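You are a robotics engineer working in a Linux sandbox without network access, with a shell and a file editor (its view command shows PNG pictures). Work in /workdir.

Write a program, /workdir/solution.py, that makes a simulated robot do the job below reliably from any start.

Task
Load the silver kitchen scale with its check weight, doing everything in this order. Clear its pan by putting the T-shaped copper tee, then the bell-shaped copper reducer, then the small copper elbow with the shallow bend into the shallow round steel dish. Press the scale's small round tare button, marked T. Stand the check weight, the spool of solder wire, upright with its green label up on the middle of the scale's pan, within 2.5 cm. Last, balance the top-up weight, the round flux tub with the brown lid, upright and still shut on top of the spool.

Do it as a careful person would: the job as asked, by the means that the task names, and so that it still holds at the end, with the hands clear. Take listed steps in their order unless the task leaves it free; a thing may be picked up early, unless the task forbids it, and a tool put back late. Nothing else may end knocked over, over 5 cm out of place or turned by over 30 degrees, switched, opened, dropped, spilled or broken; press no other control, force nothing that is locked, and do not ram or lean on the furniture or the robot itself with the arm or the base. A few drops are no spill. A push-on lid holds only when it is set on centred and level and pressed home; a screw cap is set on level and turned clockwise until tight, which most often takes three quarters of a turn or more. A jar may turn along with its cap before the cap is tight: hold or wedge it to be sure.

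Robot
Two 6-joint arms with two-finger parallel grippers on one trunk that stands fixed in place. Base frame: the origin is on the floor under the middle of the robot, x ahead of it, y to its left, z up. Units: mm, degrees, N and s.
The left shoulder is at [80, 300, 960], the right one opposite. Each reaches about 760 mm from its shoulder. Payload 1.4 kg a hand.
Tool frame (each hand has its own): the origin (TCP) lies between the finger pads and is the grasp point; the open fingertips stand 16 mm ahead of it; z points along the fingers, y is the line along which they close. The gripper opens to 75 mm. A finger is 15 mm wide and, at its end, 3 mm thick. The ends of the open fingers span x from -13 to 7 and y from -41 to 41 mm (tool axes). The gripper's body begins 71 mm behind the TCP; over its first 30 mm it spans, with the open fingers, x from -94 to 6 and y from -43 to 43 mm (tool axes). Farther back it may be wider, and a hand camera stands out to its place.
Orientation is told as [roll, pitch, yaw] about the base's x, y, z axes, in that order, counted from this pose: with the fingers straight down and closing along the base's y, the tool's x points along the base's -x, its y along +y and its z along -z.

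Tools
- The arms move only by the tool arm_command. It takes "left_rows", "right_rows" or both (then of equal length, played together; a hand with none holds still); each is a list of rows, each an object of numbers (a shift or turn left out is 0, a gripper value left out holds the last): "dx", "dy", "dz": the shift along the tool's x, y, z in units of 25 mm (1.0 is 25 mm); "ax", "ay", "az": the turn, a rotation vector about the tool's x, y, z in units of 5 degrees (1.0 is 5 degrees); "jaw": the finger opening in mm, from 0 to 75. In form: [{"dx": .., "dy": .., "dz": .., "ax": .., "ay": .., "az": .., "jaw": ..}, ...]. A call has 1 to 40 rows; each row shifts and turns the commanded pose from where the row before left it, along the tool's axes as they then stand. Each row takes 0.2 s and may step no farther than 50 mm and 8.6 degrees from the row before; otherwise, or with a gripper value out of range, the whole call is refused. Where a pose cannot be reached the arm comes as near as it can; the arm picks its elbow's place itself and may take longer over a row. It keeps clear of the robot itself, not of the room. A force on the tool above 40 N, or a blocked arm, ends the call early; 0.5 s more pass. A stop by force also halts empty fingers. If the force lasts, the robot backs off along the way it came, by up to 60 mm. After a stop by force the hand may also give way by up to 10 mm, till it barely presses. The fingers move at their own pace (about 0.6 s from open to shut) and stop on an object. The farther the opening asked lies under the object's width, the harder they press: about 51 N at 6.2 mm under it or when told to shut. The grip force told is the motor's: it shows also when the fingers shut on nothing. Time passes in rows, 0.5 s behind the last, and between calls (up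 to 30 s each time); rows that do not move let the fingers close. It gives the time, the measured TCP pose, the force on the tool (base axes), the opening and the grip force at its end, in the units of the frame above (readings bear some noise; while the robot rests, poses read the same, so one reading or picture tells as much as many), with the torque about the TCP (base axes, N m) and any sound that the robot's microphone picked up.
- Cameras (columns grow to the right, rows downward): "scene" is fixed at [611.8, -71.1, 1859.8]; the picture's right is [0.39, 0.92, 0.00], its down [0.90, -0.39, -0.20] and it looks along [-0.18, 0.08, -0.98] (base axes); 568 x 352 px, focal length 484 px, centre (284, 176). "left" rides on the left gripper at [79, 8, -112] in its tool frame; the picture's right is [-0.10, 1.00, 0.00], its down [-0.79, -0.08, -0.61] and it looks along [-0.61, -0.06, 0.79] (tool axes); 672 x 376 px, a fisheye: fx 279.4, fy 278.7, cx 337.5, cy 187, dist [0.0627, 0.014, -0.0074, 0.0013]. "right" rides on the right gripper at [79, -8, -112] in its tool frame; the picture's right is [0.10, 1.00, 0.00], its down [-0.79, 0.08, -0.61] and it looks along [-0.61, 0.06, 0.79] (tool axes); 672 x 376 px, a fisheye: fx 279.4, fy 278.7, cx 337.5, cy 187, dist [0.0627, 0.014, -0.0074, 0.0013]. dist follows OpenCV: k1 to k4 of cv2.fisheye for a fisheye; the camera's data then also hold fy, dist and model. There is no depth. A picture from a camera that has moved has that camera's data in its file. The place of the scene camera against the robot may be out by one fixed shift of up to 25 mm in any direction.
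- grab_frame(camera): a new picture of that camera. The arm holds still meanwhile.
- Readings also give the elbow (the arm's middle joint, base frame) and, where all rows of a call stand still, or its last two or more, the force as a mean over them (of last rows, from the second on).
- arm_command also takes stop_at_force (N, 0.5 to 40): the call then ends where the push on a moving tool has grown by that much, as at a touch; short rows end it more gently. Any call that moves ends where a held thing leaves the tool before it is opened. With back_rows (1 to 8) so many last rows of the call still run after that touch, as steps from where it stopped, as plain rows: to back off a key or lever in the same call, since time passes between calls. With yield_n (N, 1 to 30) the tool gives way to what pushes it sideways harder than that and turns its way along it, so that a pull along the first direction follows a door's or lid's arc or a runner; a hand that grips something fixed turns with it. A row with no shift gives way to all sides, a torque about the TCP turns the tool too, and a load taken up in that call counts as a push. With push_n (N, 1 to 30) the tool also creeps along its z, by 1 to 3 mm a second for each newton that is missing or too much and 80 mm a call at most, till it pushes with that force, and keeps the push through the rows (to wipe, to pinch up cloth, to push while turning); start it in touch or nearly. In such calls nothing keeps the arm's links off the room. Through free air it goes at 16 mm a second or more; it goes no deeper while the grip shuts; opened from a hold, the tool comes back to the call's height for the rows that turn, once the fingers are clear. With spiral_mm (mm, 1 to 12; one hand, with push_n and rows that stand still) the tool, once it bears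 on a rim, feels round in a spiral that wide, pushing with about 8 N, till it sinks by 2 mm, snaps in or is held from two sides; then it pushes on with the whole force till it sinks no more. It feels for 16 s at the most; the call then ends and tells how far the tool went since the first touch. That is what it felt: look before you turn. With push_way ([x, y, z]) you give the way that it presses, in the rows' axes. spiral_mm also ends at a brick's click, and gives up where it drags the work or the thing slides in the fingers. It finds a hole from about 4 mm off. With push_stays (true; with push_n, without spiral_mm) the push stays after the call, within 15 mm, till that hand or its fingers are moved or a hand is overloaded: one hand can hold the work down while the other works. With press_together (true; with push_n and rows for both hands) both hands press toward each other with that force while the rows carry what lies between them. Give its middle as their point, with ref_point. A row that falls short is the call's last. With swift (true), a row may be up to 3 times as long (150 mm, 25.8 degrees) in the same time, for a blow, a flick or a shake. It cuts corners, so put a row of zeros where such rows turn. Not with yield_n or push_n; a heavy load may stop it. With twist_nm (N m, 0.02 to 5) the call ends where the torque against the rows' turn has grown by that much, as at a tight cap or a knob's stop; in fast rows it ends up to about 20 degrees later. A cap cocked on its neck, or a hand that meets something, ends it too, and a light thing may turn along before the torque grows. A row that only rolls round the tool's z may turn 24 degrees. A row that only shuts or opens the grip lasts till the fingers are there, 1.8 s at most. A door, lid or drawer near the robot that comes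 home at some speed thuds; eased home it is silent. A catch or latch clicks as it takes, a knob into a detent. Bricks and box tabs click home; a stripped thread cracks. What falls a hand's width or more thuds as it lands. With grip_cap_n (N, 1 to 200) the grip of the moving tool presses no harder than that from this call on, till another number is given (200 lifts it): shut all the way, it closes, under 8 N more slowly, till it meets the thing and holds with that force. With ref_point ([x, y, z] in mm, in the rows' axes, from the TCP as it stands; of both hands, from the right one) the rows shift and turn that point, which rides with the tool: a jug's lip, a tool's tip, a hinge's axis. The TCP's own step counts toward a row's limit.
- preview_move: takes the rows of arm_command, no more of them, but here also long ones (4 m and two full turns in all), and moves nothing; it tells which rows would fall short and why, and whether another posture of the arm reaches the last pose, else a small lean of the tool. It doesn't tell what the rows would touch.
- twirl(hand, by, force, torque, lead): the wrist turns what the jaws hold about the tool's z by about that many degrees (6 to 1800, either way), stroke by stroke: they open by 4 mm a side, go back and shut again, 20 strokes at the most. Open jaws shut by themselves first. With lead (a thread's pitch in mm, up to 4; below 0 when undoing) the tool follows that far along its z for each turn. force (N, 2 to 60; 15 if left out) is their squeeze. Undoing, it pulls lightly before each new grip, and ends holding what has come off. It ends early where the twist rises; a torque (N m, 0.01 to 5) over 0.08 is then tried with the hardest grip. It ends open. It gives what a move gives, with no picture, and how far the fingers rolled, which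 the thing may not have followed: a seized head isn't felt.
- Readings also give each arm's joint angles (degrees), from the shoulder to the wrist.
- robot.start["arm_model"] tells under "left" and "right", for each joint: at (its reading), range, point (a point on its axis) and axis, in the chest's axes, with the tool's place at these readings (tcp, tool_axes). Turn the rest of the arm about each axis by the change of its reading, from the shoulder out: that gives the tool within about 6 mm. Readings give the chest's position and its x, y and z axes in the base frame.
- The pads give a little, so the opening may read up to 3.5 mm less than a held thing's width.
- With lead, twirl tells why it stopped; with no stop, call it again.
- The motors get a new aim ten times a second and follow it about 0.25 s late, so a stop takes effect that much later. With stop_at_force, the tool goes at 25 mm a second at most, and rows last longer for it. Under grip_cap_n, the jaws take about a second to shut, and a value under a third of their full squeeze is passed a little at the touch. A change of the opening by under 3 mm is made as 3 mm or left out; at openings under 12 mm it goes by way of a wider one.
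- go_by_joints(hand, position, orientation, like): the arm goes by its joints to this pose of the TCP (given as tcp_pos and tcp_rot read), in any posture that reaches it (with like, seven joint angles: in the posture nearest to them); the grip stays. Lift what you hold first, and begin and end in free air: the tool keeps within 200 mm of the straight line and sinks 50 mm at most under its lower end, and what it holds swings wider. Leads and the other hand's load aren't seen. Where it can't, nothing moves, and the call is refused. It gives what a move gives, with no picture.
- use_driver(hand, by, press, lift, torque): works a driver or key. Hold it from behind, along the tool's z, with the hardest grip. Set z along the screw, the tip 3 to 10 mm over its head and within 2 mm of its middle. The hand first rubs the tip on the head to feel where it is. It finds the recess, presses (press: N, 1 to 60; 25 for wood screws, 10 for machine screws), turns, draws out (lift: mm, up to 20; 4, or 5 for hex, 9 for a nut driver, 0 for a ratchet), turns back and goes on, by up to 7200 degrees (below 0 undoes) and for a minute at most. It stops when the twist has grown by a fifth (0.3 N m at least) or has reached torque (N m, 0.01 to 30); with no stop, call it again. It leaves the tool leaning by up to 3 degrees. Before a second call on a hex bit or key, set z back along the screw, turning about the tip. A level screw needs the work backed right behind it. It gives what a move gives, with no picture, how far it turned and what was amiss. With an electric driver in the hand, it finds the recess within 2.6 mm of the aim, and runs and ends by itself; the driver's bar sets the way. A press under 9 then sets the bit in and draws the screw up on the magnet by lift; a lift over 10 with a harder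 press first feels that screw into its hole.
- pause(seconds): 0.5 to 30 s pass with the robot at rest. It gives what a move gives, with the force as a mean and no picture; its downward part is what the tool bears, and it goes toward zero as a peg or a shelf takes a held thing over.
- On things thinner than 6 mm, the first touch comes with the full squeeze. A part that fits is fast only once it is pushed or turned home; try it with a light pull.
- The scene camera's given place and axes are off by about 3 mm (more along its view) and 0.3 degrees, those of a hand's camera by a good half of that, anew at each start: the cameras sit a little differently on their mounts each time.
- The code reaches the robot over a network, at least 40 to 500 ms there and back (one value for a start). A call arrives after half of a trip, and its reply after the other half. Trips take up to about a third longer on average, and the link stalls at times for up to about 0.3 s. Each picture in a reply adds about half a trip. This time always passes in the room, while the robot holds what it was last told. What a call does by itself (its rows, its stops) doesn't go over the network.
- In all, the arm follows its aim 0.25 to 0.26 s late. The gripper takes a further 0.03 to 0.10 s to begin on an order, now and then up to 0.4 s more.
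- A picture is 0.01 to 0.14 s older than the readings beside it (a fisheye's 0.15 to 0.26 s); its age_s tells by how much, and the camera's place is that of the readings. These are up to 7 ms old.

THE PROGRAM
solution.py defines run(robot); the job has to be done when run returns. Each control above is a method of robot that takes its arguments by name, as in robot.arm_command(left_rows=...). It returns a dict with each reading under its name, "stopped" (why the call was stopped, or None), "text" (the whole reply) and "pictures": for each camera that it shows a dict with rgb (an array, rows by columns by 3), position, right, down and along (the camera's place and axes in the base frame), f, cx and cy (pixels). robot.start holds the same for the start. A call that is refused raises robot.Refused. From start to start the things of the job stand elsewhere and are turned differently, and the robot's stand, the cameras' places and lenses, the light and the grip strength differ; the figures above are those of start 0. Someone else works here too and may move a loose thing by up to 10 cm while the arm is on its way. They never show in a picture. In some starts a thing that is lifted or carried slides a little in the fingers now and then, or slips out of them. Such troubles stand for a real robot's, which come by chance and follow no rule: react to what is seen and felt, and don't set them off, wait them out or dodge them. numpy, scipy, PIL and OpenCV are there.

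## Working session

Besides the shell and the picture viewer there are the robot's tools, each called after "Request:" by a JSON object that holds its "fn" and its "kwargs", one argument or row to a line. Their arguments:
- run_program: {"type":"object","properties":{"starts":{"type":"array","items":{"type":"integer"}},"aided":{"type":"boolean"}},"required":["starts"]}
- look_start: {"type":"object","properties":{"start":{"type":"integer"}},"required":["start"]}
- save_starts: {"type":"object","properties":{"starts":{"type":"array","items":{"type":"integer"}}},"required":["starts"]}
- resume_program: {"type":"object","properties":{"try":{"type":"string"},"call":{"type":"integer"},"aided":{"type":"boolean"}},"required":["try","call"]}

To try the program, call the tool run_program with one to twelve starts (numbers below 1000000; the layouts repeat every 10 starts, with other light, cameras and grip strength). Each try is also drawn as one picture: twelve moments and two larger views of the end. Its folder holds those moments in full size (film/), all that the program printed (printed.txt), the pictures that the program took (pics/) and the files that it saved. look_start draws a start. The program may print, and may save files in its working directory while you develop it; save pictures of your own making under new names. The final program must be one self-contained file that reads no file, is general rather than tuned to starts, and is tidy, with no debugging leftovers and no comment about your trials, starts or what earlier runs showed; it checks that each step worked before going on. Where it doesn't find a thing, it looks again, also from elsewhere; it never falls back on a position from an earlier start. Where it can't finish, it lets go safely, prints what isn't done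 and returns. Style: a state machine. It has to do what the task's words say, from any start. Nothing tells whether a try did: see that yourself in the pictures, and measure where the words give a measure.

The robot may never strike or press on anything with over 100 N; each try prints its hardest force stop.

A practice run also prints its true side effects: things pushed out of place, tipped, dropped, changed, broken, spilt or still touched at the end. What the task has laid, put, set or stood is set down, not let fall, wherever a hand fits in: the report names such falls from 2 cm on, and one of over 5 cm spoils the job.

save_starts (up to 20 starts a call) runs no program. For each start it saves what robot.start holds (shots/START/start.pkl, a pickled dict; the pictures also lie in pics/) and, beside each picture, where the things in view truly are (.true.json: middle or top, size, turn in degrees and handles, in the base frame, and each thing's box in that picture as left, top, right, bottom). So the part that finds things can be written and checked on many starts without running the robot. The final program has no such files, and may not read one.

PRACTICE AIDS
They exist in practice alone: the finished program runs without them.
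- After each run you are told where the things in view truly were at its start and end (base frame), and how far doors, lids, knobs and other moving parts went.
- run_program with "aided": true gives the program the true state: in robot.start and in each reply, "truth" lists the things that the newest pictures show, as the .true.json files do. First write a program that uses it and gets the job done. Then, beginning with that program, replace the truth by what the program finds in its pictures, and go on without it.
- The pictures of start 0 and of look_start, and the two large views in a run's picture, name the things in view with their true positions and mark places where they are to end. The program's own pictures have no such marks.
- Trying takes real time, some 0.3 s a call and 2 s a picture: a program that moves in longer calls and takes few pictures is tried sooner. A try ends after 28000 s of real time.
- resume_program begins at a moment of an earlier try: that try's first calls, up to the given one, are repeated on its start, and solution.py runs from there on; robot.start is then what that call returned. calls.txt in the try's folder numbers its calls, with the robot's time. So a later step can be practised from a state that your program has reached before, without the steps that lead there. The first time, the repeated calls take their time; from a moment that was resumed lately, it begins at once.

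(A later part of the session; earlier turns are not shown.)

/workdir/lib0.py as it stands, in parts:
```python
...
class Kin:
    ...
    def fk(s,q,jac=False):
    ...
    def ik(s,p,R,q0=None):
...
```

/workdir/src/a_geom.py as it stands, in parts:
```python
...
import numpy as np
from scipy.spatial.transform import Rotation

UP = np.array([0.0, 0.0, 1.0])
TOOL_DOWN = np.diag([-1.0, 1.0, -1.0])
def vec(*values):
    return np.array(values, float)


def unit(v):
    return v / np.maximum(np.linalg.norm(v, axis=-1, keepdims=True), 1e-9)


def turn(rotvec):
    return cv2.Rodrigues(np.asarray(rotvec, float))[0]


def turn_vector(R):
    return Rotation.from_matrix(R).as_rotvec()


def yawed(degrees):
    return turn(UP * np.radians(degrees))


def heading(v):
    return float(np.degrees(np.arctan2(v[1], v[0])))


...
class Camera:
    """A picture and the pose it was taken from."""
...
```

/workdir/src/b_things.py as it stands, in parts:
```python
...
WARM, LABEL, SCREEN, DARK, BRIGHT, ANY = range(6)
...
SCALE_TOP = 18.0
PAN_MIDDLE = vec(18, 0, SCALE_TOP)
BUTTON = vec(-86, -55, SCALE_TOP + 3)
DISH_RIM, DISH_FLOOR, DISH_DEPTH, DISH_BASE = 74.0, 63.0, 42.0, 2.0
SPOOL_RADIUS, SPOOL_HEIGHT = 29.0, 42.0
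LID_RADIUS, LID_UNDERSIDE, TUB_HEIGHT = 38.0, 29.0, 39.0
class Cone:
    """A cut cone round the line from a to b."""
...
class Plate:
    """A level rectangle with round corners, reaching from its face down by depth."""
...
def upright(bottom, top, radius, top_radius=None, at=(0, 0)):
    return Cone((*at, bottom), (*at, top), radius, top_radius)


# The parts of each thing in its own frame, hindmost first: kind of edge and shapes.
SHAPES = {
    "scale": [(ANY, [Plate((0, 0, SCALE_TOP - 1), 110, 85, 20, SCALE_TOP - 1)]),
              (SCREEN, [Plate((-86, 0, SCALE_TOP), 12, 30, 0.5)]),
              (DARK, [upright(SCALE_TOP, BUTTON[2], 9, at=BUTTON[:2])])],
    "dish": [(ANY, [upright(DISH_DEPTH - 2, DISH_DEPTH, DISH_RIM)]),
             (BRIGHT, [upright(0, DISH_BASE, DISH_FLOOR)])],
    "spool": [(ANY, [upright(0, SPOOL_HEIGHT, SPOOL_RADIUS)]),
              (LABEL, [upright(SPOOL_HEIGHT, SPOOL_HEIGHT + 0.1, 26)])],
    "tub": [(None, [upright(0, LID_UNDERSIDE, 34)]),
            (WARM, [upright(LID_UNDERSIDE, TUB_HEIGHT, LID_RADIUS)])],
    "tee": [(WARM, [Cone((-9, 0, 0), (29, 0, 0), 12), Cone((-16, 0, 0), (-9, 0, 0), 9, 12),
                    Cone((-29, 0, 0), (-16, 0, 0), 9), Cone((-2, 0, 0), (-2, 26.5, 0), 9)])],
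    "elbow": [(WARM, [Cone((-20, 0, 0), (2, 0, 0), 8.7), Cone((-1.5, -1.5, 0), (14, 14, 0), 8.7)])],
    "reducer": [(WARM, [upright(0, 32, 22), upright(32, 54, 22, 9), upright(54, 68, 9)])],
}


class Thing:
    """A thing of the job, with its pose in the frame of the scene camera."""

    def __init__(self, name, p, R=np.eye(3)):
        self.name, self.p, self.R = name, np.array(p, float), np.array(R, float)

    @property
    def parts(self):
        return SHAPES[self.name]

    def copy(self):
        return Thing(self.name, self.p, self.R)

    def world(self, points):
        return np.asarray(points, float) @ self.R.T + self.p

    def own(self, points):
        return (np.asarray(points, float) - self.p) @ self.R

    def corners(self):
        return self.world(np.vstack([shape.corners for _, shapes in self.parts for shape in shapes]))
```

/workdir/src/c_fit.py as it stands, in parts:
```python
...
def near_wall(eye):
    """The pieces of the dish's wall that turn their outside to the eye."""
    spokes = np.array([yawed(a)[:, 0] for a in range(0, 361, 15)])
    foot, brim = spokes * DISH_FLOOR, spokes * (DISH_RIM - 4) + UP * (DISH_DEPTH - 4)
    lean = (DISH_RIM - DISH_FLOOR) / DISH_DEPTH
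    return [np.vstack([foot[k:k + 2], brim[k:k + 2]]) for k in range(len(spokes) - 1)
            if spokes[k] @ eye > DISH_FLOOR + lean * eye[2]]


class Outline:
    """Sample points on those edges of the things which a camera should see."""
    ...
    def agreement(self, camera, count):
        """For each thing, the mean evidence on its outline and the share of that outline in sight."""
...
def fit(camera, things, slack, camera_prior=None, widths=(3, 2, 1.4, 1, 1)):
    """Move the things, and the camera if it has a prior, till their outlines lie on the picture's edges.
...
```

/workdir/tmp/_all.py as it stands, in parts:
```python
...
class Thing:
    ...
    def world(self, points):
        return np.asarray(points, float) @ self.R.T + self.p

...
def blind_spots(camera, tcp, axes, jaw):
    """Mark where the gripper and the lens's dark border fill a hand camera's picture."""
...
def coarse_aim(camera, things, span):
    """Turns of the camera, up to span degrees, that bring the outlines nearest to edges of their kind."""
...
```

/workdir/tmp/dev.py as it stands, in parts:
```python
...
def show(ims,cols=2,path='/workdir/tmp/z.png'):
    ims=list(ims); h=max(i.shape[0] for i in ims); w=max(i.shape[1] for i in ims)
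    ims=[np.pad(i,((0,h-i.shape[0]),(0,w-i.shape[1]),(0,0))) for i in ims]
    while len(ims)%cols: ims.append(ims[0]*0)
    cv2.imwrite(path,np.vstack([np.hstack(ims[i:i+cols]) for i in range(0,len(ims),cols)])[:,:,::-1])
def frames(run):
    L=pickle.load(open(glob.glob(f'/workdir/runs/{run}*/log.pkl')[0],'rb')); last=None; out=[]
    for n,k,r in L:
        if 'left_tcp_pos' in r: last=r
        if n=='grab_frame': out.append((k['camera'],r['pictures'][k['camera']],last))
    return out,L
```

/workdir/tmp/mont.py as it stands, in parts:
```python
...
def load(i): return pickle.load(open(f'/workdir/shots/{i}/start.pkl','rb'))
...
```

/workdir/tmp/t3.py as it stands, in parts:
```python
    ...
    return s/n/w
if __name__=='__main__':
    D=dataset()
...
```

View /workdir/tmp/z.png

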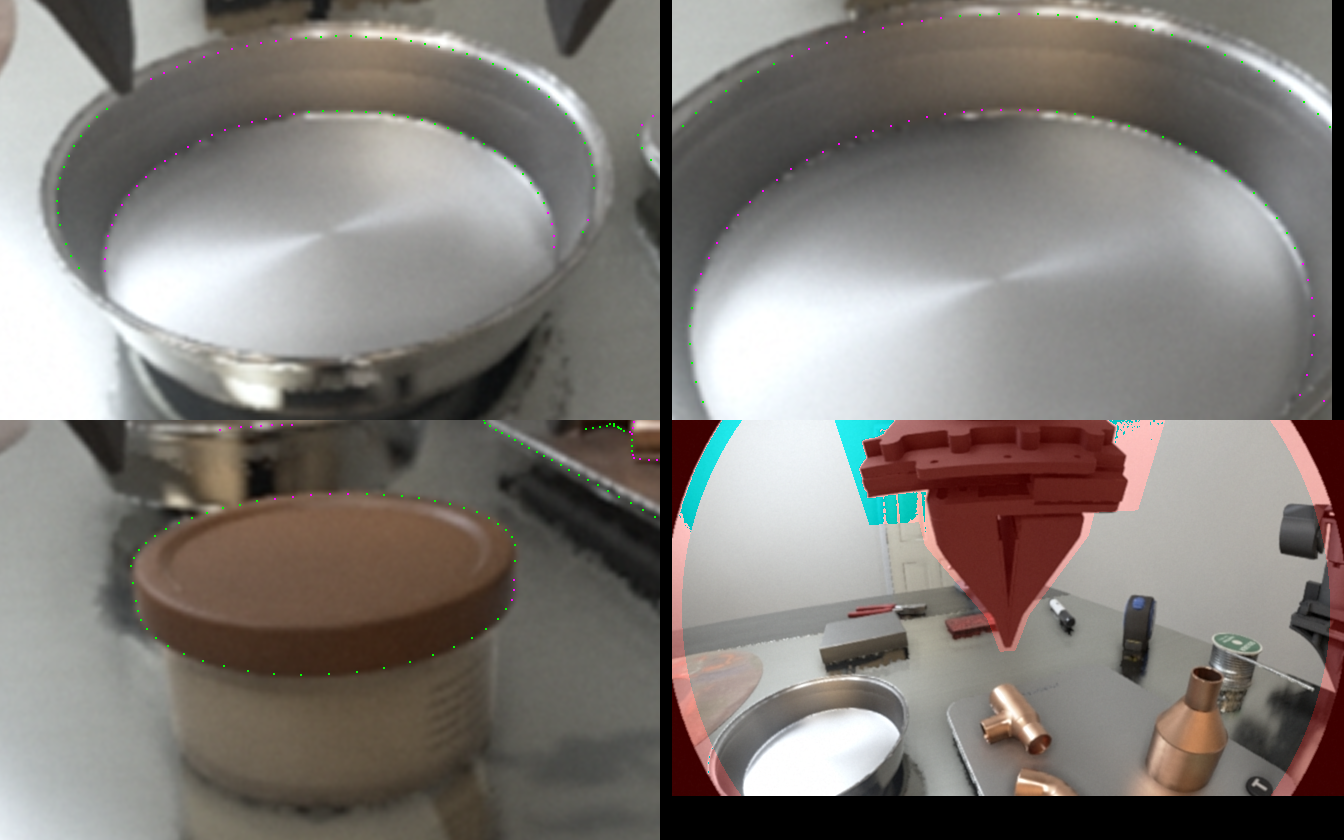

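```bash
cd /workdir/tmp; cat > t5.py <<'E'
import sys; sys.path.insert(0,'/workdir')
from lib0 import *; import glob
np.set_printoptions(precision=2,suppress=True,linewidth=200)
for run in ('003','004_start1','004_start5','004_start6','004_start8'):
    L=pickle.load(open(glob.glob(f'/workdir/runs/{run}*/log.pkl')[0],'rb')); S=L[0][2]
    for h in('left','right'):
        K=Kin(S,h); q=np.array(S[h+'_joint angles'])[J]; E=[];Dq=[];fk=[]
        for n,k,r in L:
            if n=='arm_command' and h+'_rows' in k:
                q1=np.array(r[h+'_joint angles'])[J]; qc,e=K.ik(*k['cmd'][h],q1)
                fk.append(K.fk(q1)[0]-r[h+'_tcp_pos'])
                if e<1: E.append(q1-qc); Dq.append(q1-q)
                q=q1
        E=np.array(E);Dq=np.array(Dq)
        f=lambda s:np.array([np.median(E[s*Dq[:,j]>2,j]) if (s*Dq[:,j]>2).any() else np.nan for j in range(6)])
        sd=np.array([np.nanmax([np.std(E[s*Dq[:,j]>2,j]) if (s*Dq[:,j]>2).any() else 0 for s in(1,-1)]) for j in range(6)])
        print(run[-6:],h[0],'pos',f(1),'neg',f(-1),'sd',sd,'fk',np.abs(fk).max().round(1))
print([ (l[2]['left_grip_force'],l[2]['left_width']) for l in L if 'left_width' in l[2]][3:10])
E
python3 t5.py 2>/dev/null
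```

```text
003 l pos [-0.08 -0.67 -0.5  -0.25 -0.12 -0.4 ] neg [0.11 0.5  0.53 0.52 0.22 0.19] sd [0.1  0.19 0.23 0.15 0.17 0.16] fk 0.7
003 r pos [-0.17 -0.45 -0.02 -0.17   nan   nan] neg [ nan 0.3  0.35 0.3  0.   0.38] sd [0.09 0.13 0.08 0.08 0.   0.  ] fk 0.5
start1 l pos [-0.2  -0.51 -0.18 -0.29 -0.18 -0.33] neg [-0.    0.3   0.57  0.29  0.28  0.08] sd [0.1  0.23 0.26 0.2  0.   0.1 ] fk 0.8
start1 r pos [-0.05 -0.62 -0.54 -0.38   nan   nan] neg [0.27 0.87 0.62 0.52  nan  nan] sd [0.04 0.35 0.65 0.57 0.   0.  ] fk 0.7
start5 l pos [-0.18 -0.52 -0.29 -0.21 -0.4  -0.58] neg [0.08 0.69 0.26 0.21 0.71 0.32] sd [0.1  0.19 0.36 0.32 0.   0.01] fk 0.7
start5 r pos [-0.1  -0.36 -0.39 -0.07   nan   nan] neg [-0.27  0.18  0.37  0.22   nan   nan] sd [0.14 0.26 0.32 0.26 0.   0.  ] fk 0.6
start6 l pos [-0.2   0.23 -0.4  -0.71 -0.34 -0.24] neg [ 0.    0.56 -0.43  0.46  0.61  0.22] sd [0.12 0.69 1.19 0.43 0.   0.17] fk 0.7
start6 r pos [-0.34 -0.89 -0.3  -0.7    nan   nan] neg [0.04 0.43 0.8  0.38  nan  nan] sd [0.09 0.51 0.76 0.46 0.   0.  ] fk 1.0
start8 l pos [-0.09 -0.09 -0.09 -0.6  -0.15 -0.17] neg [0.16 0.19 0.33 0.28 0.41 0.28] sd [0.16 1.5  3.   1.21 0.   0.14] fk 0.9
start8 r pos [-0.41 -0.06 -0.06 -0.59   nan   nan] neg [-0.17  0.47  0.28  0.25   nan   nan] sd [0.11 0.44 0.76 0.58 0.   0.  ] fk 0.8
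[(0.1, 74.9), (0.0, 74.9), (0.2, 74.9), (0.1, 40.1), (43.9, 0.0), (43.5, 0.0), (0.1, 74.9)]
```

```bash
cd /workdir; python3 - <<'E'
s=open('src/b_things.py').read()
a=s.index('SHAPES = {'); b=s.index('class Thing')
s=s[:a]+'''SHAPES = {
    "scale": [(ANY, [Plate((0, 0, SCALE_TOP - 2), 110, 85.5, 20, SCALE_TOP - 2)]),
              (SCREEN, [Plate((-86, 0, SCALE_TOP), 12, 30, 0.5)]),
              (DARK, [upright(SCALE_TOP, BUTTON[2] - 0.7, 8.7, at=BUTTON[:2])])],
    "dish": [(ANY, [upright(DISH_DEPTH - 3, DISH_DEPTH - 1, DISH_RIM)]),
             (BRIGHT, [upright(DISH_BASE - 0.1, DISH_BASE, DISH_FLOOR)])],
    "spool": [(ANY, [upright(0, SPOOL_HEIGHT, SPOOL_RADIUS - 1)]),
              (LABEL, [upright(SPOOL_HEIGHT, SPOOL_HEIGHT + 0.1, 25.5)])],
    "tub": [(None, [upright(0, LID_UNDERSIDE, 34)]),
            (WARM, [upright(LID_UNDERSIDE + 0.5, TUB_HEIGHT - 1.3, LID_RADIUS - 0.5)])],
    "tee": [(WARM, [Cone((-9, 0, -0.4), (29, 0, 1.3), 12), Cone((-18, 0, -0.8), (-9, 0, -0.4), 8.3, 12),
                    Cone((-29, 0, -1.3), (-18, 0, -0.8), 8.3), Cone((-2, 0, 0), (-2, 26, -1.6), 9)])],
    "elbow": [(WARM, [Cone((-19.4, 0, 0), (0.5, 0, 0), 8.4), Cone((-0.4, -0.4, 0), (13.3, 13.3, 0), 8.4)])],
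    "reducer": [(WARM, [upright(0, 31, 21.7), upright(31, 52, 21.7, 8.4), upright(52, 67.5, 8.4)])],
}


'''+s[b:]
s=s.replace('74.0, 63.0, 42.0, 2.0','74.5, 63.0, 42.0, 13.0')
open('src/b_things.py','w').write(s)
s=open('src/c_fit.py').read()
s=s.replace("foot, brim = spokes * DISH_FLOOR, spokes","foot, brim = spokes * DISH_FLOOR + UP * DISH_BASE, spokes")
s=s.replace("lean = (DISH_RIM - DISH_FLOOR) / DISH_DEPTH","lean = (DISH_RIM - DISH_FLOOR) / DISH_DEPTH")
open('src/c_fit.py','w').write(s)
E
cat > src/f_arm.py <<'E'


JOINTS = [0, 1, 3, 4, 5, 6]
JOINT_FRICTION = np.radians([0.12, 0.55, 0.45, 0.4, 0.3, 0.3])
LEVER = vec(1, 1, 1, 200, 200, 200)


class Pose:
    """The place and axes of a TCP."""

    def __init__(self, p, R):
        self.p, self.R = np.array(p, float), R

    def shifted(self, offset):
        return Pose(self.p + offset, self.R)

    def moved(self, twist):
        return Pose(self.p + twist[:3], turn(twist[3:]) @ self.R)

    def twist_to(self, other):
        return np.r_[other.p - self.p, turn_vector(other.R @ self.R.T)]

    def carry(self, held):
        """The thing whose pose in the tool frame is that of held."""
        return Thing(held.name, self.p + self.R @ held.p, self.R @ held.R)

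    def hold(self, thing):
        return Thing(thing.name, (thing.p - self.p) @ self.R, self.R.T @ thing.R)


def tool_axes(azimuth, lean, roll=0.0):
    """Fingers leaning out from straight down toward an azimuth, and rolled about their own line."""
    return yawed(azimuth) @ turn(vec(0, -np.radians(lean), 0)) @ TOOL_DOWN @ yawed(roll)


class Linkage:
    """The kinematics of one arm as its motors tell them."""

    def __init__(self, model, chest):
        self.home = np.radians(np.array(model["at"])[JOINTS])
        self.limits = np.radians(np.array(model["range"])[JOINTS])
        self.points = np.array(model["point"])[JOINTS] + chest
        self.axes = unit(np.array(model["axis"])[JOINTS])
        self.tool = Pose(model["tcp"] + chest, Rotation.from_matrix(np.array(model["tool_axes"]).T).as_matrix())

    def chain(self, q):
        """The TCP's pose, and a point on each joint's axis and that axis."""
        R, t, points, axes = np.eye(3), np.zeros(3), [], []
        for point, axis, angle in zip(self.points, self.axes, q - self.home):
            points.append(R @ point + t)
            axes.append(R @ axis)
            R = R @ turn(axis * angle)
            t = points[-1] - R @ point
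        return Pose(R @ self.tool.p + t, R @ self.tool.R), np.array(points), np.array(axes)

    def pose(self, q):
        return self.chain(q)[0]

    def jacobian(self, q):
        pose, points, axes = self.chain(q)
        return pose, np.vstack([np.cross(axes, pose.p - points).T, axes.T])

    def solve(self, goal, q):
        """The joint angles nearest to a goal, and by how many mm they miss it."""
        for _ in range(25):
            pose, jacobian = self.jacobian(q)
            miss, jacobian = pose.twist_to(goal) * LEVER, jacobian * LEVER[:, None]
            step = np.linalg.solve(jacobian.T @ jacobian + 30 * np.eye(6), jacobian.T @ miss)
            moved = np.clip(q + step * min(1, 0.4 / max(np.abs(step).max(), 1e-9)), *self.limits.T)
            if np.abs(moved - q).max() < 1e-4:
                break
            q = moved
        return q, float(np.linalg.norm(miss))


class PoseError:
    """How the true hand lies off its reading: a Gaussian process over the postures it was seen in."""

    FLICKER = np.diag(np.r_[[0.7] * 3, np.radians([0.2] * 3)] ** 2)

    def __init__(self, linkage):
        self.linkage, self.postures, self.errors, self.noises = linkage, [], [], []

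    def posture(self, q):
        pose, jacobian = self.linkage.jacobian(q)
        in_tool = np.kron(np.diag([2.0, np.radians(2.5)]), pose.R)
        return q, np.hstack([np.eye(6, 3) * 15, jacobian * np.radians(0.7), in_tool])

    @staticmethod
    def kernel(a, b):
        nearness = np.exp(-0.5 * np.sum(((a[0] - b[0]) / 0.7) ** 2))
        return a[1] @ b[1].T + nearness * np.diag(np.r_[[2.0] * 3, np.radians([0.5] * 3)] ** 2)

    def add(self, q, error, noise):
        self.postures.append(self.posture(q))
        self.errors.append(error)
        self.noises.append(noise + self.FLICKER)
        gram = np.block([[self.kernel(a, b) for b in self.postures] for a in self.postures])
        self.inverse = np.linalg.inv(gram + block_diag(*self.noises))

    def predict(self, q):
        """Mean and covariance of the twist from the read pose to the true one."""
        here = self.posture(q)
        spread = self.kernel(here, here) + self.FLICKER
        if not self.postures:
            return np.zeros(6), spread
        cross = np.hstack([self.kernel(here, other) for other in self.postures])
        gain = cross @ self.inverse
        return gain @ np.concatenate(self.errors), spread - gain @ cross.T


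class Arm:
    """One arm, moved by true poses in the frame of the scene camera."""

    def __init__(self, robot, side):
        self.robot, self.side, self.reading = robot, side, robot.start
        self.linkage = Linkage(robot.start["arm_model"][side], np.array(robot.start["chest position"]))
        self.error = PoseError(self.linkage)
        self.q = self.linkage.home
        self.take(robot.start)
        self.command, self.bias = self.read, np.zeros(6)
        self.jaw = 75.0

    def take(self, reply):
        value = lambda name: reply[f"{self.side}_{name}"]
        self.reading = reply
        self.read = Pose(value("tcp_pos"), Rotation.from_euler("xyz", value("tcp_rot"), degrees=True).as_matrix() @ TOOL_DOWN)
        self.q = self.linkage.solve(self.read, np.radians(np.array(value("joint angles"))[JOINTS]))[0]
        self.width, self.force = float(value("width")), np.array(value("ft_force"), float)

    @property
    def pose(self):
        return self.read.moved(self.error.predict(self.q)[0])

    def joints_for(self, goal, seed=None):
        """Joint readings at which the hand is truly at the goal, and the miss."""
        q = self.q if seed is None else seed
        for _ in range(2):
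            q, miss = self.linkage.solve(goal.moved(-self.error.predict(q)[0]), q)
        return q, miss

    def send(self, poses, rest=2, **options):
        """Command these poses row by row; gives why the arm stopped, if it did."""
        rows = []
        for pose in poses:
            twist = self.command.twist_to(pose)
            parts = int(np.ceil(max(np.linalg.norm(twist[:3]) / 45, np.linalg.norm(twist[3:]) / 0.14, 1e-6)))
            for _ in range(parts):
                step = np.r_[twist[:3] @ self.command.R / 25, np.degrees(twist[3:] @ self.command.R) / 5] / parts
                rows.append(dict(zip(("dx", "dy", "dz", "ax", "ay", "az"), map(float, step))))
                self.command = self.command.moved(twist / parts)
        rows = [dict(row, jaw=float(self.jaw)) for row in rows + [{}] * rest]
        for first in range(0, len(rows), 40):
            self.take(self.robot.arm_command(**{f"{self.side}_rows": rows[first:first + 40]}, **options))
            if self.reading["stopped"]:
                self.command, self.bias = self.read, np.zeros(6)
                break
        return self.reading["stopped"]

    def follow(self, path, **options):
        """Go through these joint postures, with the commands ahead of them by the joints' friction."""
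        before, lead, commands = self.q, np.zeros(6), []
        for previous, q in zip([self.q] + path[:-1], path):
            lead = np.clip(lead + (q - previous) / np.radians(0.06), -1, 1)
            commands.append(q + lead * JOINT_FRICTION + self.bias)
        stopped = self.send([self.linkage.pose(q) for q in commands], **options)
        if not stopped:
            slid = (np.abs(lead) > 0.99) & (np.abs(path[-1] - before) > np.radians(0.1))
            self.bias = np.clip(self.bias + 0.7 * slid * (path[-1] - self.q), -0.03, 0.03)
        return stopped

    def line(self, start, goal, speed, seed):
        """Joint postures, a row apart, along a straight way that starts and ends gently."""
        twist = start.twist_to(goal)
        length = max(np.linalg.norm(twist[:3]), 200 * np.linalg.norm(twist[3:]))
        shares = np.linspace(0, 1, int(np.ceil(length / (0.2 * speed))) + 2)[1:]
        path = [seed]
        for share in 0.5 * shares + 0.25 * (1 - np.cos(np.pi * shares)):
            path.append(self.joints_for(start.moved(share * twist), path[-1])[0])
        return path[1:]

    def go(self, *goals, speed=130, within=None, **options):
        """Go through the goals; with within, correct the end till it is that near (mm)."""
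        path, start = [self.q], self.pose
        for goal in goals:
            path += self.line(start, goal, speed, path[-1])
            start = goal
        stopped = self.follow(path[1:], **options)
        for _ in range(4 if within else 0):
            if stopped or np.linalg.norm(self.pose.p - start.p) < within:
                break
            stopped = self.follow([path[-1]], **options)
        return stopped

    def grip(self, opening, force=200):
        self.jaw = opening
        return self.send([], rest=7 if opening == 0 else 4, grip_cap_n=force)

    def look(self, things, slack):
        """Take a picture with the hand's camera and find from the things in it where the hand truly is.

        Gives the camera and the things as they fit the picture.
        """
        camera = Camera(self.robot.grab_frame(camera=self.side)["pictures"][self.side])
        blind_spots(camera, self.read.p, self.read.R, self.width)
        mount = Pose((camera.p - self.read.p) @ self.read.R, self.read.R.T @ camera.R)
        mean, spread = self.error.predict(self.q)
        expected = self.read.moved(mean)
        offset = expected.R @ mount.p
        to_camera = np.block([[np.eye(3), np.cross(offset, np.eye(3))], [np.zeros((3, 3)), np.eye(3)]])
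        prior = expected.p + offset, expected.R @ mount.R, 2 * to_camera @ spread @ to_camera.T
        doubt = np.degrees(np.sqrt(np.trace(spread[3:, 3:]) + np.trace(spread[:3, :3]) / 250 ** 2))
        camera.p, camera.R = prior[:2]
        results = []
        for aim in [np.eye(3)] + coarse_aim(camera, things, float(np.clip(1.5 * doubt, 3, 12))):
            camera.p, camera.R = prior[0], prior[1] @ aim
            fitted = [thing.copy() for thing in things]
            covariance = fit(camera, fitted, slack, prior, (6, 4, 3, 2, 1.4, 1, 1)[0 if doubt > 2 else 2:])
            outline = Outline(camera, fitted)
            match, share = outline.agreement(camera, len(things))
            off = np.r_[camera.p - prior[0], turn_vector(camera.R @ prior[1].T)]
            score = np.sum((match - 0.15) * share * outline.expected) - off @ np.linalg.solve(prior[2], off)
            results.append((score, camera.p, camera.R, covariance, fitted))
        score, camera.p, camera.R, covariance, fitted = max(results, key=lambda result: result[0])
        if score > 8:
            axes = camera.R @ mount.R.T
            error = self.read.twist_to(Pose(camera.p - axes @ mount.p, axes))
            back = np.linalg.inv(to_camera)
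            own_share = np.linalg.inv(np.linalg.inv(covariance) - 0.999 * np.linalg.inv(prior[2]))
            seen = mean + back @ own_share @ np.linalg.solve(covariance, to_camera @ (error - mean))
            self.error.add(self.q, seen, back @ own_share @ back.T)
        camera.score = score
        return camera, fitted
E
sed -i 's/^from scipy.spatial.transform import Rotation/from scipy.linalg import block_diag\nfrom scipy.spatial.transform import Rotation/' src/a_geom.py
cat > tmp/logwrap.py <<'E'


import pickle as _pickle
np.set_printoptions(precision=1, suppress=True, linewidth=200)
class _Rec:
    def __init__(s, robot):
        s._r = robot; s.start = robot.start; s.Refused = robot.Refused; s.log = [('start', {}, robot.start)]
    def __getattr__(s, name):
        def f(**k):
            r = getattr(s._r, name)(**k); s.log.append((name, k, r)); return r
        return f
_run = run
def run(robot):
    rec = _Rec(robot)
    try: _run(rec)
    finally: _pickle.dump(rec.log, open('log.pkl', 'wb'))
E
cat > ex2.py <<'E'

def truth(robot,name):
    for n,k,r in robot.log[::-1]:
        for t in r.get('truth',[]):
            if t['name']==name: return t
def true_things(robot):
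    c=lambda n:np.array(truth(robot,n).get('centre',truth(robot,n).get('top')))
    f=lambda n,d=(0,0):np.r_[c(n)[:2]+d,890]
    return [Thing('scale',c('kitchen scale pan')-PAN_MIDDLE),Thing('dish',f('steel parts dish')),Thing('spool',f('solder wire spool',(33,0))),Thing('tub',f('flux tub')),
      Thing('tee',c('copper tee')+[0,-7,1]),Thing('elbow',c('shallow copper elbow')+[0,-5,0]),Thing('reducer',f('copper reducer coupling')+UP*18)]
def run(robot):
    A=Arm(robot,'left'); sl=[0.7,0.7,0.3,1]
    A.go(A.pose.shifted(UP*130))
    th=true_things(robot); tub=th[3].p
    A.go(Pose([400,170,1030],tool_axes(-22,20))); A.look(th,sl)
    az=heading(tub-vec(60,300,0)); R=tool_axes(az,42); fw=yawed(az)[:,0]
    def st(tag,goal=None):
        t=truth(robot,'flux tub'); l=truth(robot,'flux tub lid')
        print(tag,'miss',None if goal is None else (A.pose.p-goal.p)@yawed(az),'w',A.width,A.reading['left_grip_force'],'F',A.force,'tub',t['centre'],t['tilt'],t['yaw'],'lid',l['centre'],l['tilt'],A.reading['stopped'],A.reading['clock'])
    for v,back in ((26,20),(26,12),(26,4),(22,-4),(38,18),(38,10)):
        th=true_things(robot); tub=th[3].p
        G=Pose(tub-fw*back+UP*v,R)
        A.go(G.shifted(-fw*45+UP*50),G.shifted(-fw*30+UP*4),within=1); c,f=A.look(th,sl); print('v',v,'back',back,round(c.score),f[3].p-tub)
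        G=Pose(f[3].p-fw*back+UP*v,R)
        A.go(G.shifted(-fw*15),speed=30,within=.7)
        A.go(G,speed=20,within=.7); robot.grab_frame(camera='left'); st(' at',G)
        A.grip(0,20); robot.grab_frame(camera='left'); st(' shut',G)
        A.go(G.shifted(UP*20),speed=30); robot.grab_frame(camera='left'); st(' up')
        A.go(G.shifted(UP*1),speed=20); A.grip(75); A.go(G.shifted(-fw*40+UP*5),speed=30); robot.grab_frame(camera='left'); st(' off')
E
cat > build.sh <<'E'
#!/bin/bash
# usage: build.sh [experiment tail]  (dev build with logging)
cd /workdir; cat src/[a-z]_*.py "$@" tmp/logwrap.py > solution.py; python3 -m py_compile solution.py
E
chmod +x build.sh; ./build.sh ex2.py
```

```text
(no output)
```

Request:
{"fn": "run_program", "kwargs": {
  "starts": [2],
  "aided": true
}}

```text
start 2: the program ran to its end; ended at 191 s after 136 calls; force stops 0; side effects: flux tub/cap is still touched; picture: runs/005_start2/film.png
truly, at the start (base frame, mm): copper tee middle [558.0, 67.0, 919.0], turned 90.0 degrees; steel parts dish middle [544.0, 206.0, 911.0], turned 174.0 degrees; copper reducer coupling middle [467.0, -2.0, 942.0], turned 96.0 degrees; shallow copper elbow middle [495.0, 75.0, 917.0], turned 90.0 degrees; kitchen scale tare button middle [424.0, -35.0, 909.0], slid to -0.0 (shut 0.0, open 2.0); solder wire spool middle [520.0, -207.0, 911.0], turned 90.0 degrees; kitchen scale pan top [528.0, 20.0, 908.0], turned -90.0 degrees; flux tub middle [410.0, 210.0, 908.0], turned 90.0 degrees; flux tub lid middle [410.0, 210.0, 924.0], turned 90.0 degrees; eighth bend of the thin copper strip middle [370.0, 541.0, 890.0], turned to -0.0 degrees (shut 0.0, open 70.0); seventh bend of the thin copper strip middle [407.0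, 542.0, 890.0], turned to -0.0 degrees (shut 0.0, open 70.0); sixth bend of the thin copper strip middle [443.0, 542.0, 890.0], turned to -0.0 degrees (shut 0.0, open 70.0); fifth bend of the thin copper strip middle [479.0, 543.0, 890.0], turned to -0.0 degrees (shut 0.0, open 70.0); thin copper strip middle [515.0, 543.0, 890.0], turned 90.0 degrees; fourth bend of the thin copper strip middle [551.0, 544.0, 890.0], turned to -0.0 degrees (shut 0.0, open 70.0); kitchen scale middle [510.0, 20.0, 899.0], turned -90.0 degrees
truly, at the end (base frame, mm): copper tee middle [558.0, 67.0, 919.0], turned 90.0 degrees; steel parts dish middle [544.0, 206.0, 911.0], turned 174.0 degrees; copper reducer coupling middle [467.0, -2.0, 942.0], turned 96.0 degrees; shallow copper elbow middle [495.0, 75.0, 917.0], turned 90.0 degrees; kitchen scale tare button middle [424.0, -35.0, 909.0], slid to -0.0 (shut 0.0, open 2.0); solder wire spool middle [520.0, -207.0, 911.0], turned 90.0 degrees; kitchen scale pan top [528.0, 20.0, 908.0], turned -90.0 degrees; flux tub middle [338.0, 243.0, 911.0], turned 116.0 degrees; flux tub lid middle [338.0, 243.0, 928.0], turned 116.0 degrees; kitchen scale middle [510.0, 20.0, 899.0], turned -90.0 degrees; eighth bend of the thin copper strip middle [370.0, 541.0, 890.0], turned to -0.0 degrees (shut 0.0, open 70.0); seventh bend of the thin copper strip middle [407.0, 542.0, 890.0], turned to -0.0 degrees (shut 0.0, open 70.0); sixth bend of the thin copper strip middle [443.0, 542.0, 890.0], turned to -0.0 degrees (shut 0.0, open 70.0); fifth bend of the thin copper strip middle [479.0, 543.0, 890.0], turned to -0.0 degrees (shut 0.0, open 70.0); thin copper strip middle [515.0, 543.0, 890.0], turned 90.0 degrees; fourth bend of the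 thin copper strip middle [551.0, 544.0, 890.0], turned to -0.0 degrees (shut 0.0, open 70.0)
truly, parts that move: kitchen scale tare button slides from 0 (shut) to 2 (open) mm: -0 at the start, -0 to -0 on the way, -0 at the end; eighth bend of the thin copper strip turns from 0 (shut) to 70 (open) degrees: -0 at the start, -0 to -0 on the way, -0 at the end; seventh bend of the thin copper strip turns from 0 (shut) to 70 (open) degrees: -0 at the start, -0 to -0 on the way, -0 at the end; sixth bend of the thin copper strip turns from 0 (shut) to 70 (open) degrees: -0 at the start, -0 to -0 on the way, -0 at the end; fifth bend of the thin copper strip turns from 0 (shut) to 70 (open) degrees: -0 at the start, -0 to -0 on the way, -0 at the end; fourth bend of the thin copper strip turns from 0 (shut) to 70 (open) degrees: -0 at the start, -0 to -0 on the way, -0 at the end
, 218.0, 924.0] 0 None 47.3
 shut miss [ 0.2 -0.2 -0.2] w 73.9 15.6 F [-4.  -0.1 -0.4] tub [382.0, 218.0, 908.0] 0 91.0 lid [382.0, 218.0, 924.0] 0 None 49.7
 up miss None w 73.9 16.6 F [ 0.3 -0.7 -4.2] tub [381.0, 219.0, 928.0] 0 91.0 lid [381.0, 219.0, 944.0] 0 None 52.1
 off miss None w 73.9 16.1 F [ 3.7 -1.   0.1] tub [344.0, 229.0, 915.0] 1 91.0 lid [343.0, 229.0, 931.0] 1 None 58.9
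v 26 back 4 137 [0.2 0.1 0.1]
 at miss [ 0.5 -1.3 -0. ] w 73.9 16.1 F [ 0.9  0.1 -0.7] tub [362.0, 225.0, 909.0] 0 90.0 lid [362.0, 224.0, 925.0] 0 None 75.0
 shut miss [ 0.3 -1.2 -0.5] w 73.9 16.7 F [ 1.5 -0.4  1.4] tub [362.0, 225.0, 908.0] 0 91.0 lid [362.0, 225.0, 925.0] 0 None 77.4
 up miss None w 73.9 16.7 F [ 0.4 -0.7 -3.5] tub [361.0, 226.0, 929.0] 1 91.0 lid [361.0, 226.0, 946.0] 1 None 79.8
 off miss None w 73.9 15.9 F [ 1.8 -0.5  0.5] tub [324.0, 237.0, 916.0] 1 91.0 lid [324.0, 237.0, 933.0] 1 None 86.7
v 22 back -4 139 [-0.1  0.2 -0. ]
 at miss [2.1 0.2 2.1] w 73.9 16.8 F [0.9 0.  1.5] tub [352.0, 232.0, 908.0] 1 91.0 lid [352.0, 232.0, 924.0] 1 None 109.2
 shut miss [2.1 0.2 2.1] w 73.9 15.8 F [ 1.7 -0.5  2.3] tub [352.0, 232.0, 908.0] 1 91.0 lid [352.0, 232.0, 924.0] 1 None 111.6
 up miss None w 73.9 16.8 F [ 0.7 -0.5 -3.8] tub [337.0, 235.0, 916.0] 3 91.0 lid [338.0, 234.0, 932.0] 3 None 113.7
 off miss None w 73.9 15.5 F [ 2.9 -2.  -0.1] tub [306.0, 243.0, 906.0] 1 91.0 lid [306.0, 243.0, 923.0] 1 None 120.3
v 38 back 18 121 [-0.1 -0.1 -0.1]
 at miss [ 10.8   0.  -19.4] w 74.9 0.5 F [-1.8  1.4 -2.4] tub [312.0, 241.0, 896.0] 22 93.0 lid [318.0, 241.0, 911.0] 22 None 140.3
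 shut miss [ 10.9   0.1 -19. ] w 74.2 16.1 F [-1.2  1.3  0.5] tub [312.0, 241.0, 896.0] 22 93.0 lid [319.0, 241.0, 911.0] 22 None 142.8
 up miss None w 73.9 15.9 F [ 0.  -0.3 -2.8] tub [320.0, 242.0, 918.0] 4 96.0 lid [321.0, 242.0, 935.0] 4 None 145.9
 off miss None w 74.9 0.0 F [1.  0.7 0.8] tub [353.0, 237.0, 908.0] 0 96.0 lid [353.0, 237.0, 924.0] 0 None 152.4
v 38 back 10 174 [0.5 0.5 0. ]
 at miss [ 31.2   2.2 -15.4] w 74.9 0.1 F [ 3.3 -0.4 -0.5] tub [376.0, 236.0, 908.0] 0 116.0 lid [376.0, 236.0, 924.0] 0 None 176.6
 shut miss [ 31.    2.3 -15.5] w 74.2 16.8 F [ 2.9 -0.2  1. ] tub [376.0, 236.0, 908.0] 0 116.0 lid [376.0, 236.0, 924.0] 0 None 179.2
 up miss None w 74.2 16.9 F [ 3.6 -0.8 -0.9] tub [375.0, 235.0, 927.0] 1 115.0 lid [375.0, 235.0, 944.0] 1 None 182.4
 off miss None w 74.9 0.3 F [ 3.3  0.  -0.9] tub [338.0, 243.0, 911.0] 0 116.0 lid [338.0, 243.0, 928.0] 0 None 191.0
```

```bash
cd /workdir; head -8 runs/005_start2/printed.txt | cut -c1-200; cd tmp; cat > t6.py <<'E'
from dev import *
F,L=frames('005')
for i,(n,k,r) in enumerate(L[:50]):
    if n=='arm_command': print(i,len(k['left_rows']),k['left_rows'][-1]['jaw'],k.get('grip_cap_n'),r['clock'],r['left_tcp_pos'],r['left_width'],r['left_grip_force'],[l for l in r['text'].split('\n') if not l.startswith(('left','right','chest','clock'))])
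show([F[k][1]['rgb'][::-1,::-1][60:330,120:560] for k in (2,3,7,8,9,10)],3)
E
python3 t6.py
```

```text
v 26 back 20 138 [0.  0.1 0. ]
 at miss [-0.1 -0.6 -0.2] w 74.9 0.1 F [-4.   0.9 -0.8] tub [412.0, 209.0, 908.0] 0 90.0 lid [412.0, 209.0, 924.0] 0 None 23.4
 shut miss [ 1.  -0.5 -0.3] w 73.9 16.2 F [-2.7  0.2  0.1] tub [413.0, 209.0, 908.0] 0 91.0 lid [413.0, 209.0, 924.0] 0 None 26.0
 up miss None w 73.9 15.5 F [ 0.1 -0.1 -3.9] tub [406.0, 211.0, 922.0] 2 91.0 lid [406.0, 211.0, 938.0] 2 None 28.3
 off miss None w 73.9 16.0 F [ 2.3 -0.2 -0.8] tub [372.0, 221.0, 912.0] 0 91.0 lid [372.0, 221.0, 929.0] 0 None 34.9
v 26 back 12 140 [-0.  -0.1  0. ]
 at miss [ 0.  -0.2 -0.4] w 73.9 16.3 F [-3.4  0.5 -2.1] tub [381.0, 218.0, 908.0] 0 91.0 lid [381.0, 218.0, 924.0] 0 None 47.3
 shut miss [ 0.2 -0.2 -0.2] w 73.9 15.6 F [-4.  -0.1 -0.4] tub [382.0, 218.0, 908.0] 0 91.0 lid [382.0, 218.0, 924.0] 0 None 49.7
1 8 75.0 None 2.2 [308.7, 302.7, 1014.3] 74.9 0.0 []
2 10 75.0 None 4.9 [401.7, 170.1, 1031.1] 74.9 0.0 []
4 10 75.0 None 8.5 [361.8, 215.3, 923.0] 74.9 0.1 []
5 3 75.0 None 9.8 [362.9, 216.1, 925.2] 74.9 0.1 []
6 3 75.0 None 11.1 [362.6, 215.3, 923.0] 74.9 0.1 []
7 3 75.0 None 12.4 [363.1, 216.1, 926.2] 74.9 0.1 []
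8 3 75.0 None 13.7 [364.0, 214.5, 925.7] 74.9 0.0 []
10 6 75.0 None 16.2 [379.8, 213.1, 927.9] 74.9 0.1 []
11 3 75.0 None 17.5 [376.3, 213.7, 927.9] 74.9 0.0 []
12 3 75.0 None 18.7 [378.0, 213.1, 925.6] 74.9 0.1 []
13 3 75.0 None 20.0 [379.9, 213.3, 929.4] 74.9 0.1 []
14 3 75.0 None 21.3 [377.7, 213.0, 929.1] 74.9 0.0 []
15 7 75.0 None 23.4 [391.7, 209.3, 927.2] 74.9 0.1 []
17 7 0.0 20 26.0 [392.8, 209.1, 927.1] 73.9 16.2 []
19 7 0.0 None 28.3 [386.9, 211.1, 942.0] 73.9 15.5 []
21 7 0.0 None 30.7 [391.9, 208.5, 927.5] 73.9 16.5 []
22 4 75.0 200 32.2 [391.9, 208.5, 927.5] 73.9 16.6 []
23 10 75.0 None 34.9 [351.9, 220.9, 932.4] 73.9 16.0 []
25 9 75.0 None 37.6 [331.0, 226.3, 930.3] 73.9 16.1 []
26 3 75.0 None 38.9 [332.6, 226.5, 930.6] 73.9 16.3 []
27 3 75.0 None 40.2 [332.1, 225.7, 932.7] 73.9 17.0 []
28 3 75.0 None 41.5 [332.2, 226.8, 928.1] 73.9 16.0 []
29 3 75.0 None 42.7 [332.3, 225.8, 932.7] 73.9 15.8 []
31 6 75.0 None 45.2 [347.4, 223.0, 927.8] 73.9 16.2 []
32 7 75.0 None 47.3 [361.6, 218.6, 927.5] 73.9 16.3 []
34 7 0.0 20 49.7 [361.8, 218.6, 927.7] 73.9 15.6 []
36 7 0.0 None 52.1 [361.6, 219.4, 948.1] 73.9 16.6 []
38 8 0.0 None 54.7 [360.3, 218.1, 928.4] 73.9 16.3 []
39 4 75.0 200 56.1 [360.2, 218.1, 928.3] 73.9 16.2 []
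40 10 75.0 None 58.9 [323.7, 229.7, 935.0] 73.9 16.1 []
42 8 75.0 None 61.4 [311.7, 231.3, 931.2] 73.9 16.3 []
43 3 75.0 None 62.7 [311.9, 232.1, 933.0] 73.9 16.0 []
45 6 75.0 None 65.2 [327.7, 230.4, 928.0] 73.9 16.3 []
46 3 75.0 None 66.5 [326.9, 230.3, 929.2] 73.9 16.6 []
47 3 75.0 None 67.8 [326.9, 229.4, 929.4] 73.9 16.1 []
48 7 75.0 None 69.9 [343.2, 226.3, 928.0] 73.9 16.1 []
49 3 75.0 None 71.2 [342.1, 226.3, 930.5] 73.9 15.8 []
```

View /workdir/tmp/z.png

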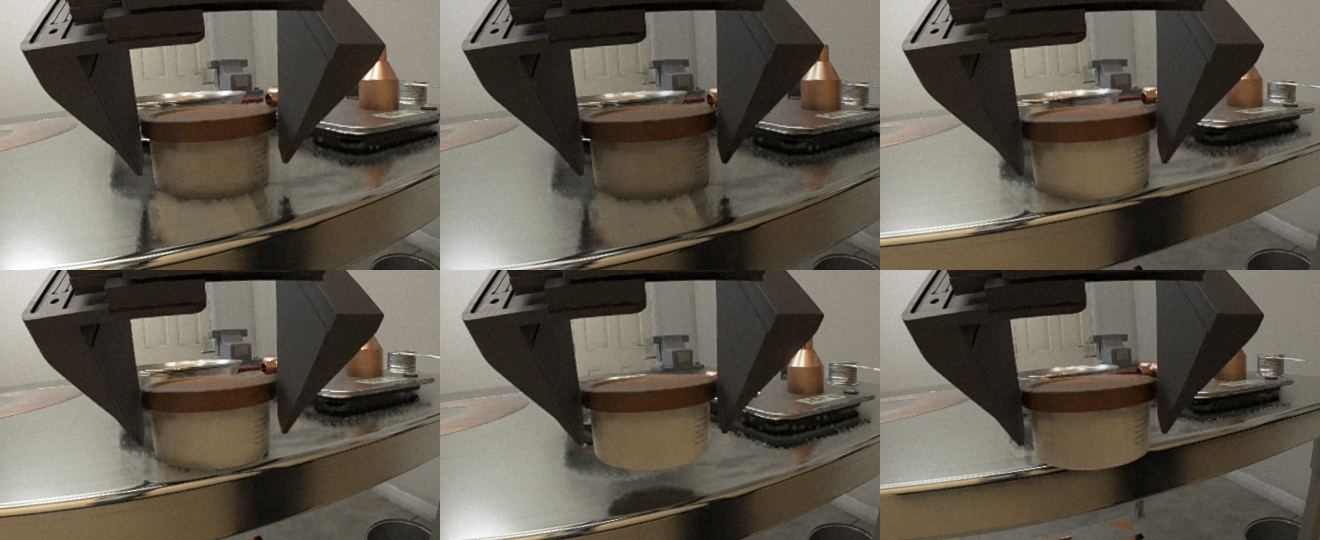

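```bash
cd /workdir/tmp; cat > t7.py <<'E'
from dev import *
def replay(run,side='left'):
    F,L=frames(run)
    class R: start=L[0][2]
    A=Arm(R,side); cmd=A.read; out=[]
    for i,(n,k,r) in enumerate(L):
        if n=='arm_command' and side+'_rows' in k:
            q0=A.q; cs=[]
            for row in k[side+'_rows']:
                g=lambda *a:np.array([row.get(x,0) for x in a])
                cmd=Pose(cmd.p+cmd.R@g('dx','dy','dz')*25,cmd.R@turn(np.radians(g('ax','ay','az')*5)))
            A.take(r); qc,m=A.linkage.solve(cmd,A.q)
            out.append((i,len(k[side+'_rows']),np.degrees(q0),np.degrees(A.q),np.degrees(qc),r))
            if r['stopped']: cmd=A.read
    return out
if __name__=='__main__':
  np.set_printoptions(precision=2,formatter={'float':lambda x:'%5.2f'%x})
  for i,n,q0,q1,qc,r in replay(sys.argv[1])[int(sys.argv[2]):int(sys.argv[3])]:
    print('%3d %2d'%(i,n),'moved',np.clip(q1-q0,-9.99,9.99),'cmd-q',qc-q1)
E
python3 t7.py 005 0 16
```

```text
  1  8 moved [-0.09 -3.70 -9.99  9.99  0.00  0.01] cmd-q [ 0.09  0.61 -0.70  0.58 -0.00 -0.01]
  2 10 moved [ 9.99  8.44 -9.99 -9.99 -0.49 -0.56] cmd-q [ 0.18  0.38 -0.14 -0.34  0.12 -0.53]
  4 10 moved [-5.32 -9.99  9.99 -9.99  0.19  2.08] cmd-q [-0.11  0.32  0.72 -0.82 -0.10  0.17]
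  5  3 moved [ 0.02 -0.53  0.28 -0.55  0.49  0.34] cmd-q [-0.07 -0.34  0.51 -0.61  0.23  0.12]
  6  3 moved [ 0.05  0.46 -0.00 -0.06 -0.26 -0.23] cmd-q [-0.16  0.58 -0.51  0.23 -0.22 -0.07]
  7  3 moved [-0.13 -0.57 -0.10  0.18  0.11  0.17] cmd-q [-0.06  0.01 -0.53  0.11  0.34  0.16]
  8  3 moved [ 0.22  0.25  0.08 -0.54 -0.01  0.08] cmd-q [-0.07  0.85 -0.66 -0.20 -0.00  0.02]
 10  6 moved [-0.66  3.85 -3.20 -0.55 -0.46 -0.52] cmd-q [-0.04  0.38 -0.31 -0.11 -0.11 -0.19]
 11  3 moved [ 0.22 -0.76  0.41  0.55  0.40  0.29] cmd-q [ 0.03 -0.23  0.31  0.07  0.19  0.29]
 12  3 moved [-0.15  0.73 -0.01 -0.62 -0.38 -0.17] cmd-q [-0.07  0.39 -0.73 -0.11 -0.21 -0.05]
 13  3 moved [-0.08 -0.04 -0.77  0.61  0.14  0.22] cmd-q [ 0.10 -0.92 -0.10  0.05  0.33  0.22]
 14  3 moved [ 0.19 -0.67  0.72 -0.35  0.01 -0.29] cmd-q [ 0.05 -0.47  0.47 -0.31 -0.07 -0.15]
 15  7 moved [-0.18  3.87 -2.49 -1.19 -0.32  0.09] cmd-q [-0.05  0.71 -0.76 -0.24  0.01  0.33]
 17  7 moved [ 0.08  0.34 -0.30  0.06  0.27  0.27] cmd-q [-0.13  0.37 -0.47 -0.30 -0.26  0.07]
 19  7 moved [ 0.00 -1.61 -3.42  6.84  0.11 -0.09] cmd-q [-0.10 -0.69 -0.82 -0.78 -0.11 -0.37]
 21  7 moved [ 0.06  1.76  2.84 -5.81 -0.34 -0.20] cmd-q [-0.17  0.09  0.46 -1.55 -0.04 -0.23]
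```

```bash
cd /workdir/tmp; cat > t6.py <<'E'
from dev import *
F,L=frames('005'); last=None
for i,(n,k,r) in enumerate(L):
    if n=='arm_command':
        cur=(k['left_rows'][-1]['jaw'],r['left_width'],round(r['left_grip_force']/3))
        if i>80 and (cur!=last or k.get('grip_cap_n')): print(i,len(k['left_rows']),k['left_rows'][-1]['jaw'],k.get('grip_cap_n'),r['clock'],r['left_tcp_pos'],r['left_width'],r['left_grip_force'],r['left_ft_force'],r['stopped'])
        last=cur
E
python3 t6.py
```

```text
81 6 0.0 None 113.7 [318.2, 234.1, 936.2] 73.9 16.8 [0.7, -0.5, -3.8] None
83 7 0.0 None 116.1 [329.8, 230.8, 927.4] 73.9 15.8 [1.5, -0.9, 2.7] None
84 4 75.0 200 117.6 [329.9, 230.8, 927.4] 73.9 16.1 [-0.1, -0.5, 2.1] None
89 3 75.0 None 123.7 [279.0, 246.0, 936.6] 73.9 16.5 [1.2, 0.5, -2.5] None
90 3 75.0 None 124.5 [278.7, 246.1, 937.0] 73.9 16.3 [1.5, 0.6, 0.3] None
91 3 75.0 None 125.8 [278.7, 246.2, 937.0] 73.9 16.7 [1.3, -0.1, -0.1] None
94 3 75.0 None 129.2 [289.6, 244.7, 926.2] 73.9 15.8 [-0.4, -0.1, -2.7] None
98 7 75.0 None 135.1 [303.5, 239.7, 927.4] 74.9 0.1 [-0.8, 1.0, -2.7] None
104 7 0.0 20 142.8 [300.6, 240.6, 921.5] 74.2 16.1 [-1.2, 1.3, 0.5] None
106 10 0.0 None 145.9 [302.7, 242.5, 943.7] 73.9 15.9 [0.0, -0.3, -2.8] None
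109 4 75.0 200 149.7 [311.6, 240.2, 932.1] 73.9 16.3 [2.0, -1.3, 2.1] None
110 14 75.0 None 152.4 [284.9, 245.6, 926.8] 74.9 0.0 [1.0, 0.7, 0.8] None
129 7 0.0 20 179.2 [377.1, 230.8, 924.0] 74.2 16.8 [2.9, -0.2, 1.0] None
134 4 75.0 200 187.0 [378.3, 231.1, 926.4] 74.2 16.5 [3.6, 0.1, 0.3] None
135 16 75.0 None 191.0 [335.3, 239.5, 924.0] 74.9 0.3 [3.3, 0.0, -0.9] None
```

```bash
cd /workdir
python3 - <<'E'
s=open('ex2.py').read()
a=s.index("    for v,back in")
s=s[:a]+'''    for v,back in ((26,42),(26,36),(26,31),(20,36),(33,36),(39,36)):
        th=true_things(robot); tub=th[3].p
        G=Pose(tub-fw*back+UP*v,R)
        A.go(G.shifted(-fw*35+UP*20),G.shifted(-fw*20+UP*4)); c,f=A.look(th,sl)
        G=Pose(f[3].p-fw*back+UP*v,R)
        A.go(G,speed=25); c,f=A.look(th,sl); print('v',v,'back',back,'rel',(A.pose.p-f[3].p)@yawed(az)); st(' at',G)
        A.grip(0,20); robot.grab_frame(camera='left'); st(' shut',G)
        if A.width>50:
            A.go(G.shifted(UP*20),speed=30); robot.grab_frame(camera='left'); st(' up')
            A.go(G.shifted(UP*0),speed=20); st(' down',G)
        A.grip(75); print('  open',A.width)
        if A.width<74.5: A.grip(0,200); print(A.width); A.grip(75); print(A.width)
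    A.go(G.shifted(-fw*30+UP*4),G.shifted(-fw*30+UP*120))
    b=th[0].world(BUTTON); R=tool_axes(heading(b-vec(60,300,0)),30); tip=R@vec(3,0,16)
    G=Pose(b-tip,R); A.jaw=0
    A.go(G.shifted(UP*110),G.shifted(UP*35)); A.look(th,sl); A.go(G.shifted(UP*10),speed=30); A.look(th,sl); print('above',A.pose.p-G.p,A.force)
    s=A.go(G.shifted(-UP*14),speed=10,stop_at_force=10); print('press',A.pose.p-G.p,A.force,s); print([l for l in A.reading['text'].split('\\n') if not l.startswith(('right','chest'))])
    robot.grab_frame(camera='left'); A.send([],rest=3); print('rest',A.pose.p-G.p,A.force)
    A.go(G.shifted(UP*40),speed=40); print('up',A.pose.p-G.p,A.force); robot.grab_frame(camera='left')
    A.go(G.shifted(UP*100)); print('up',A.pose.p-G.p,A.force);robot.grab_frame(camera='scene')
'''
open('ex2.py','w').write(s)
E
./build.sh ex2.py
```

```text
(no output)
```

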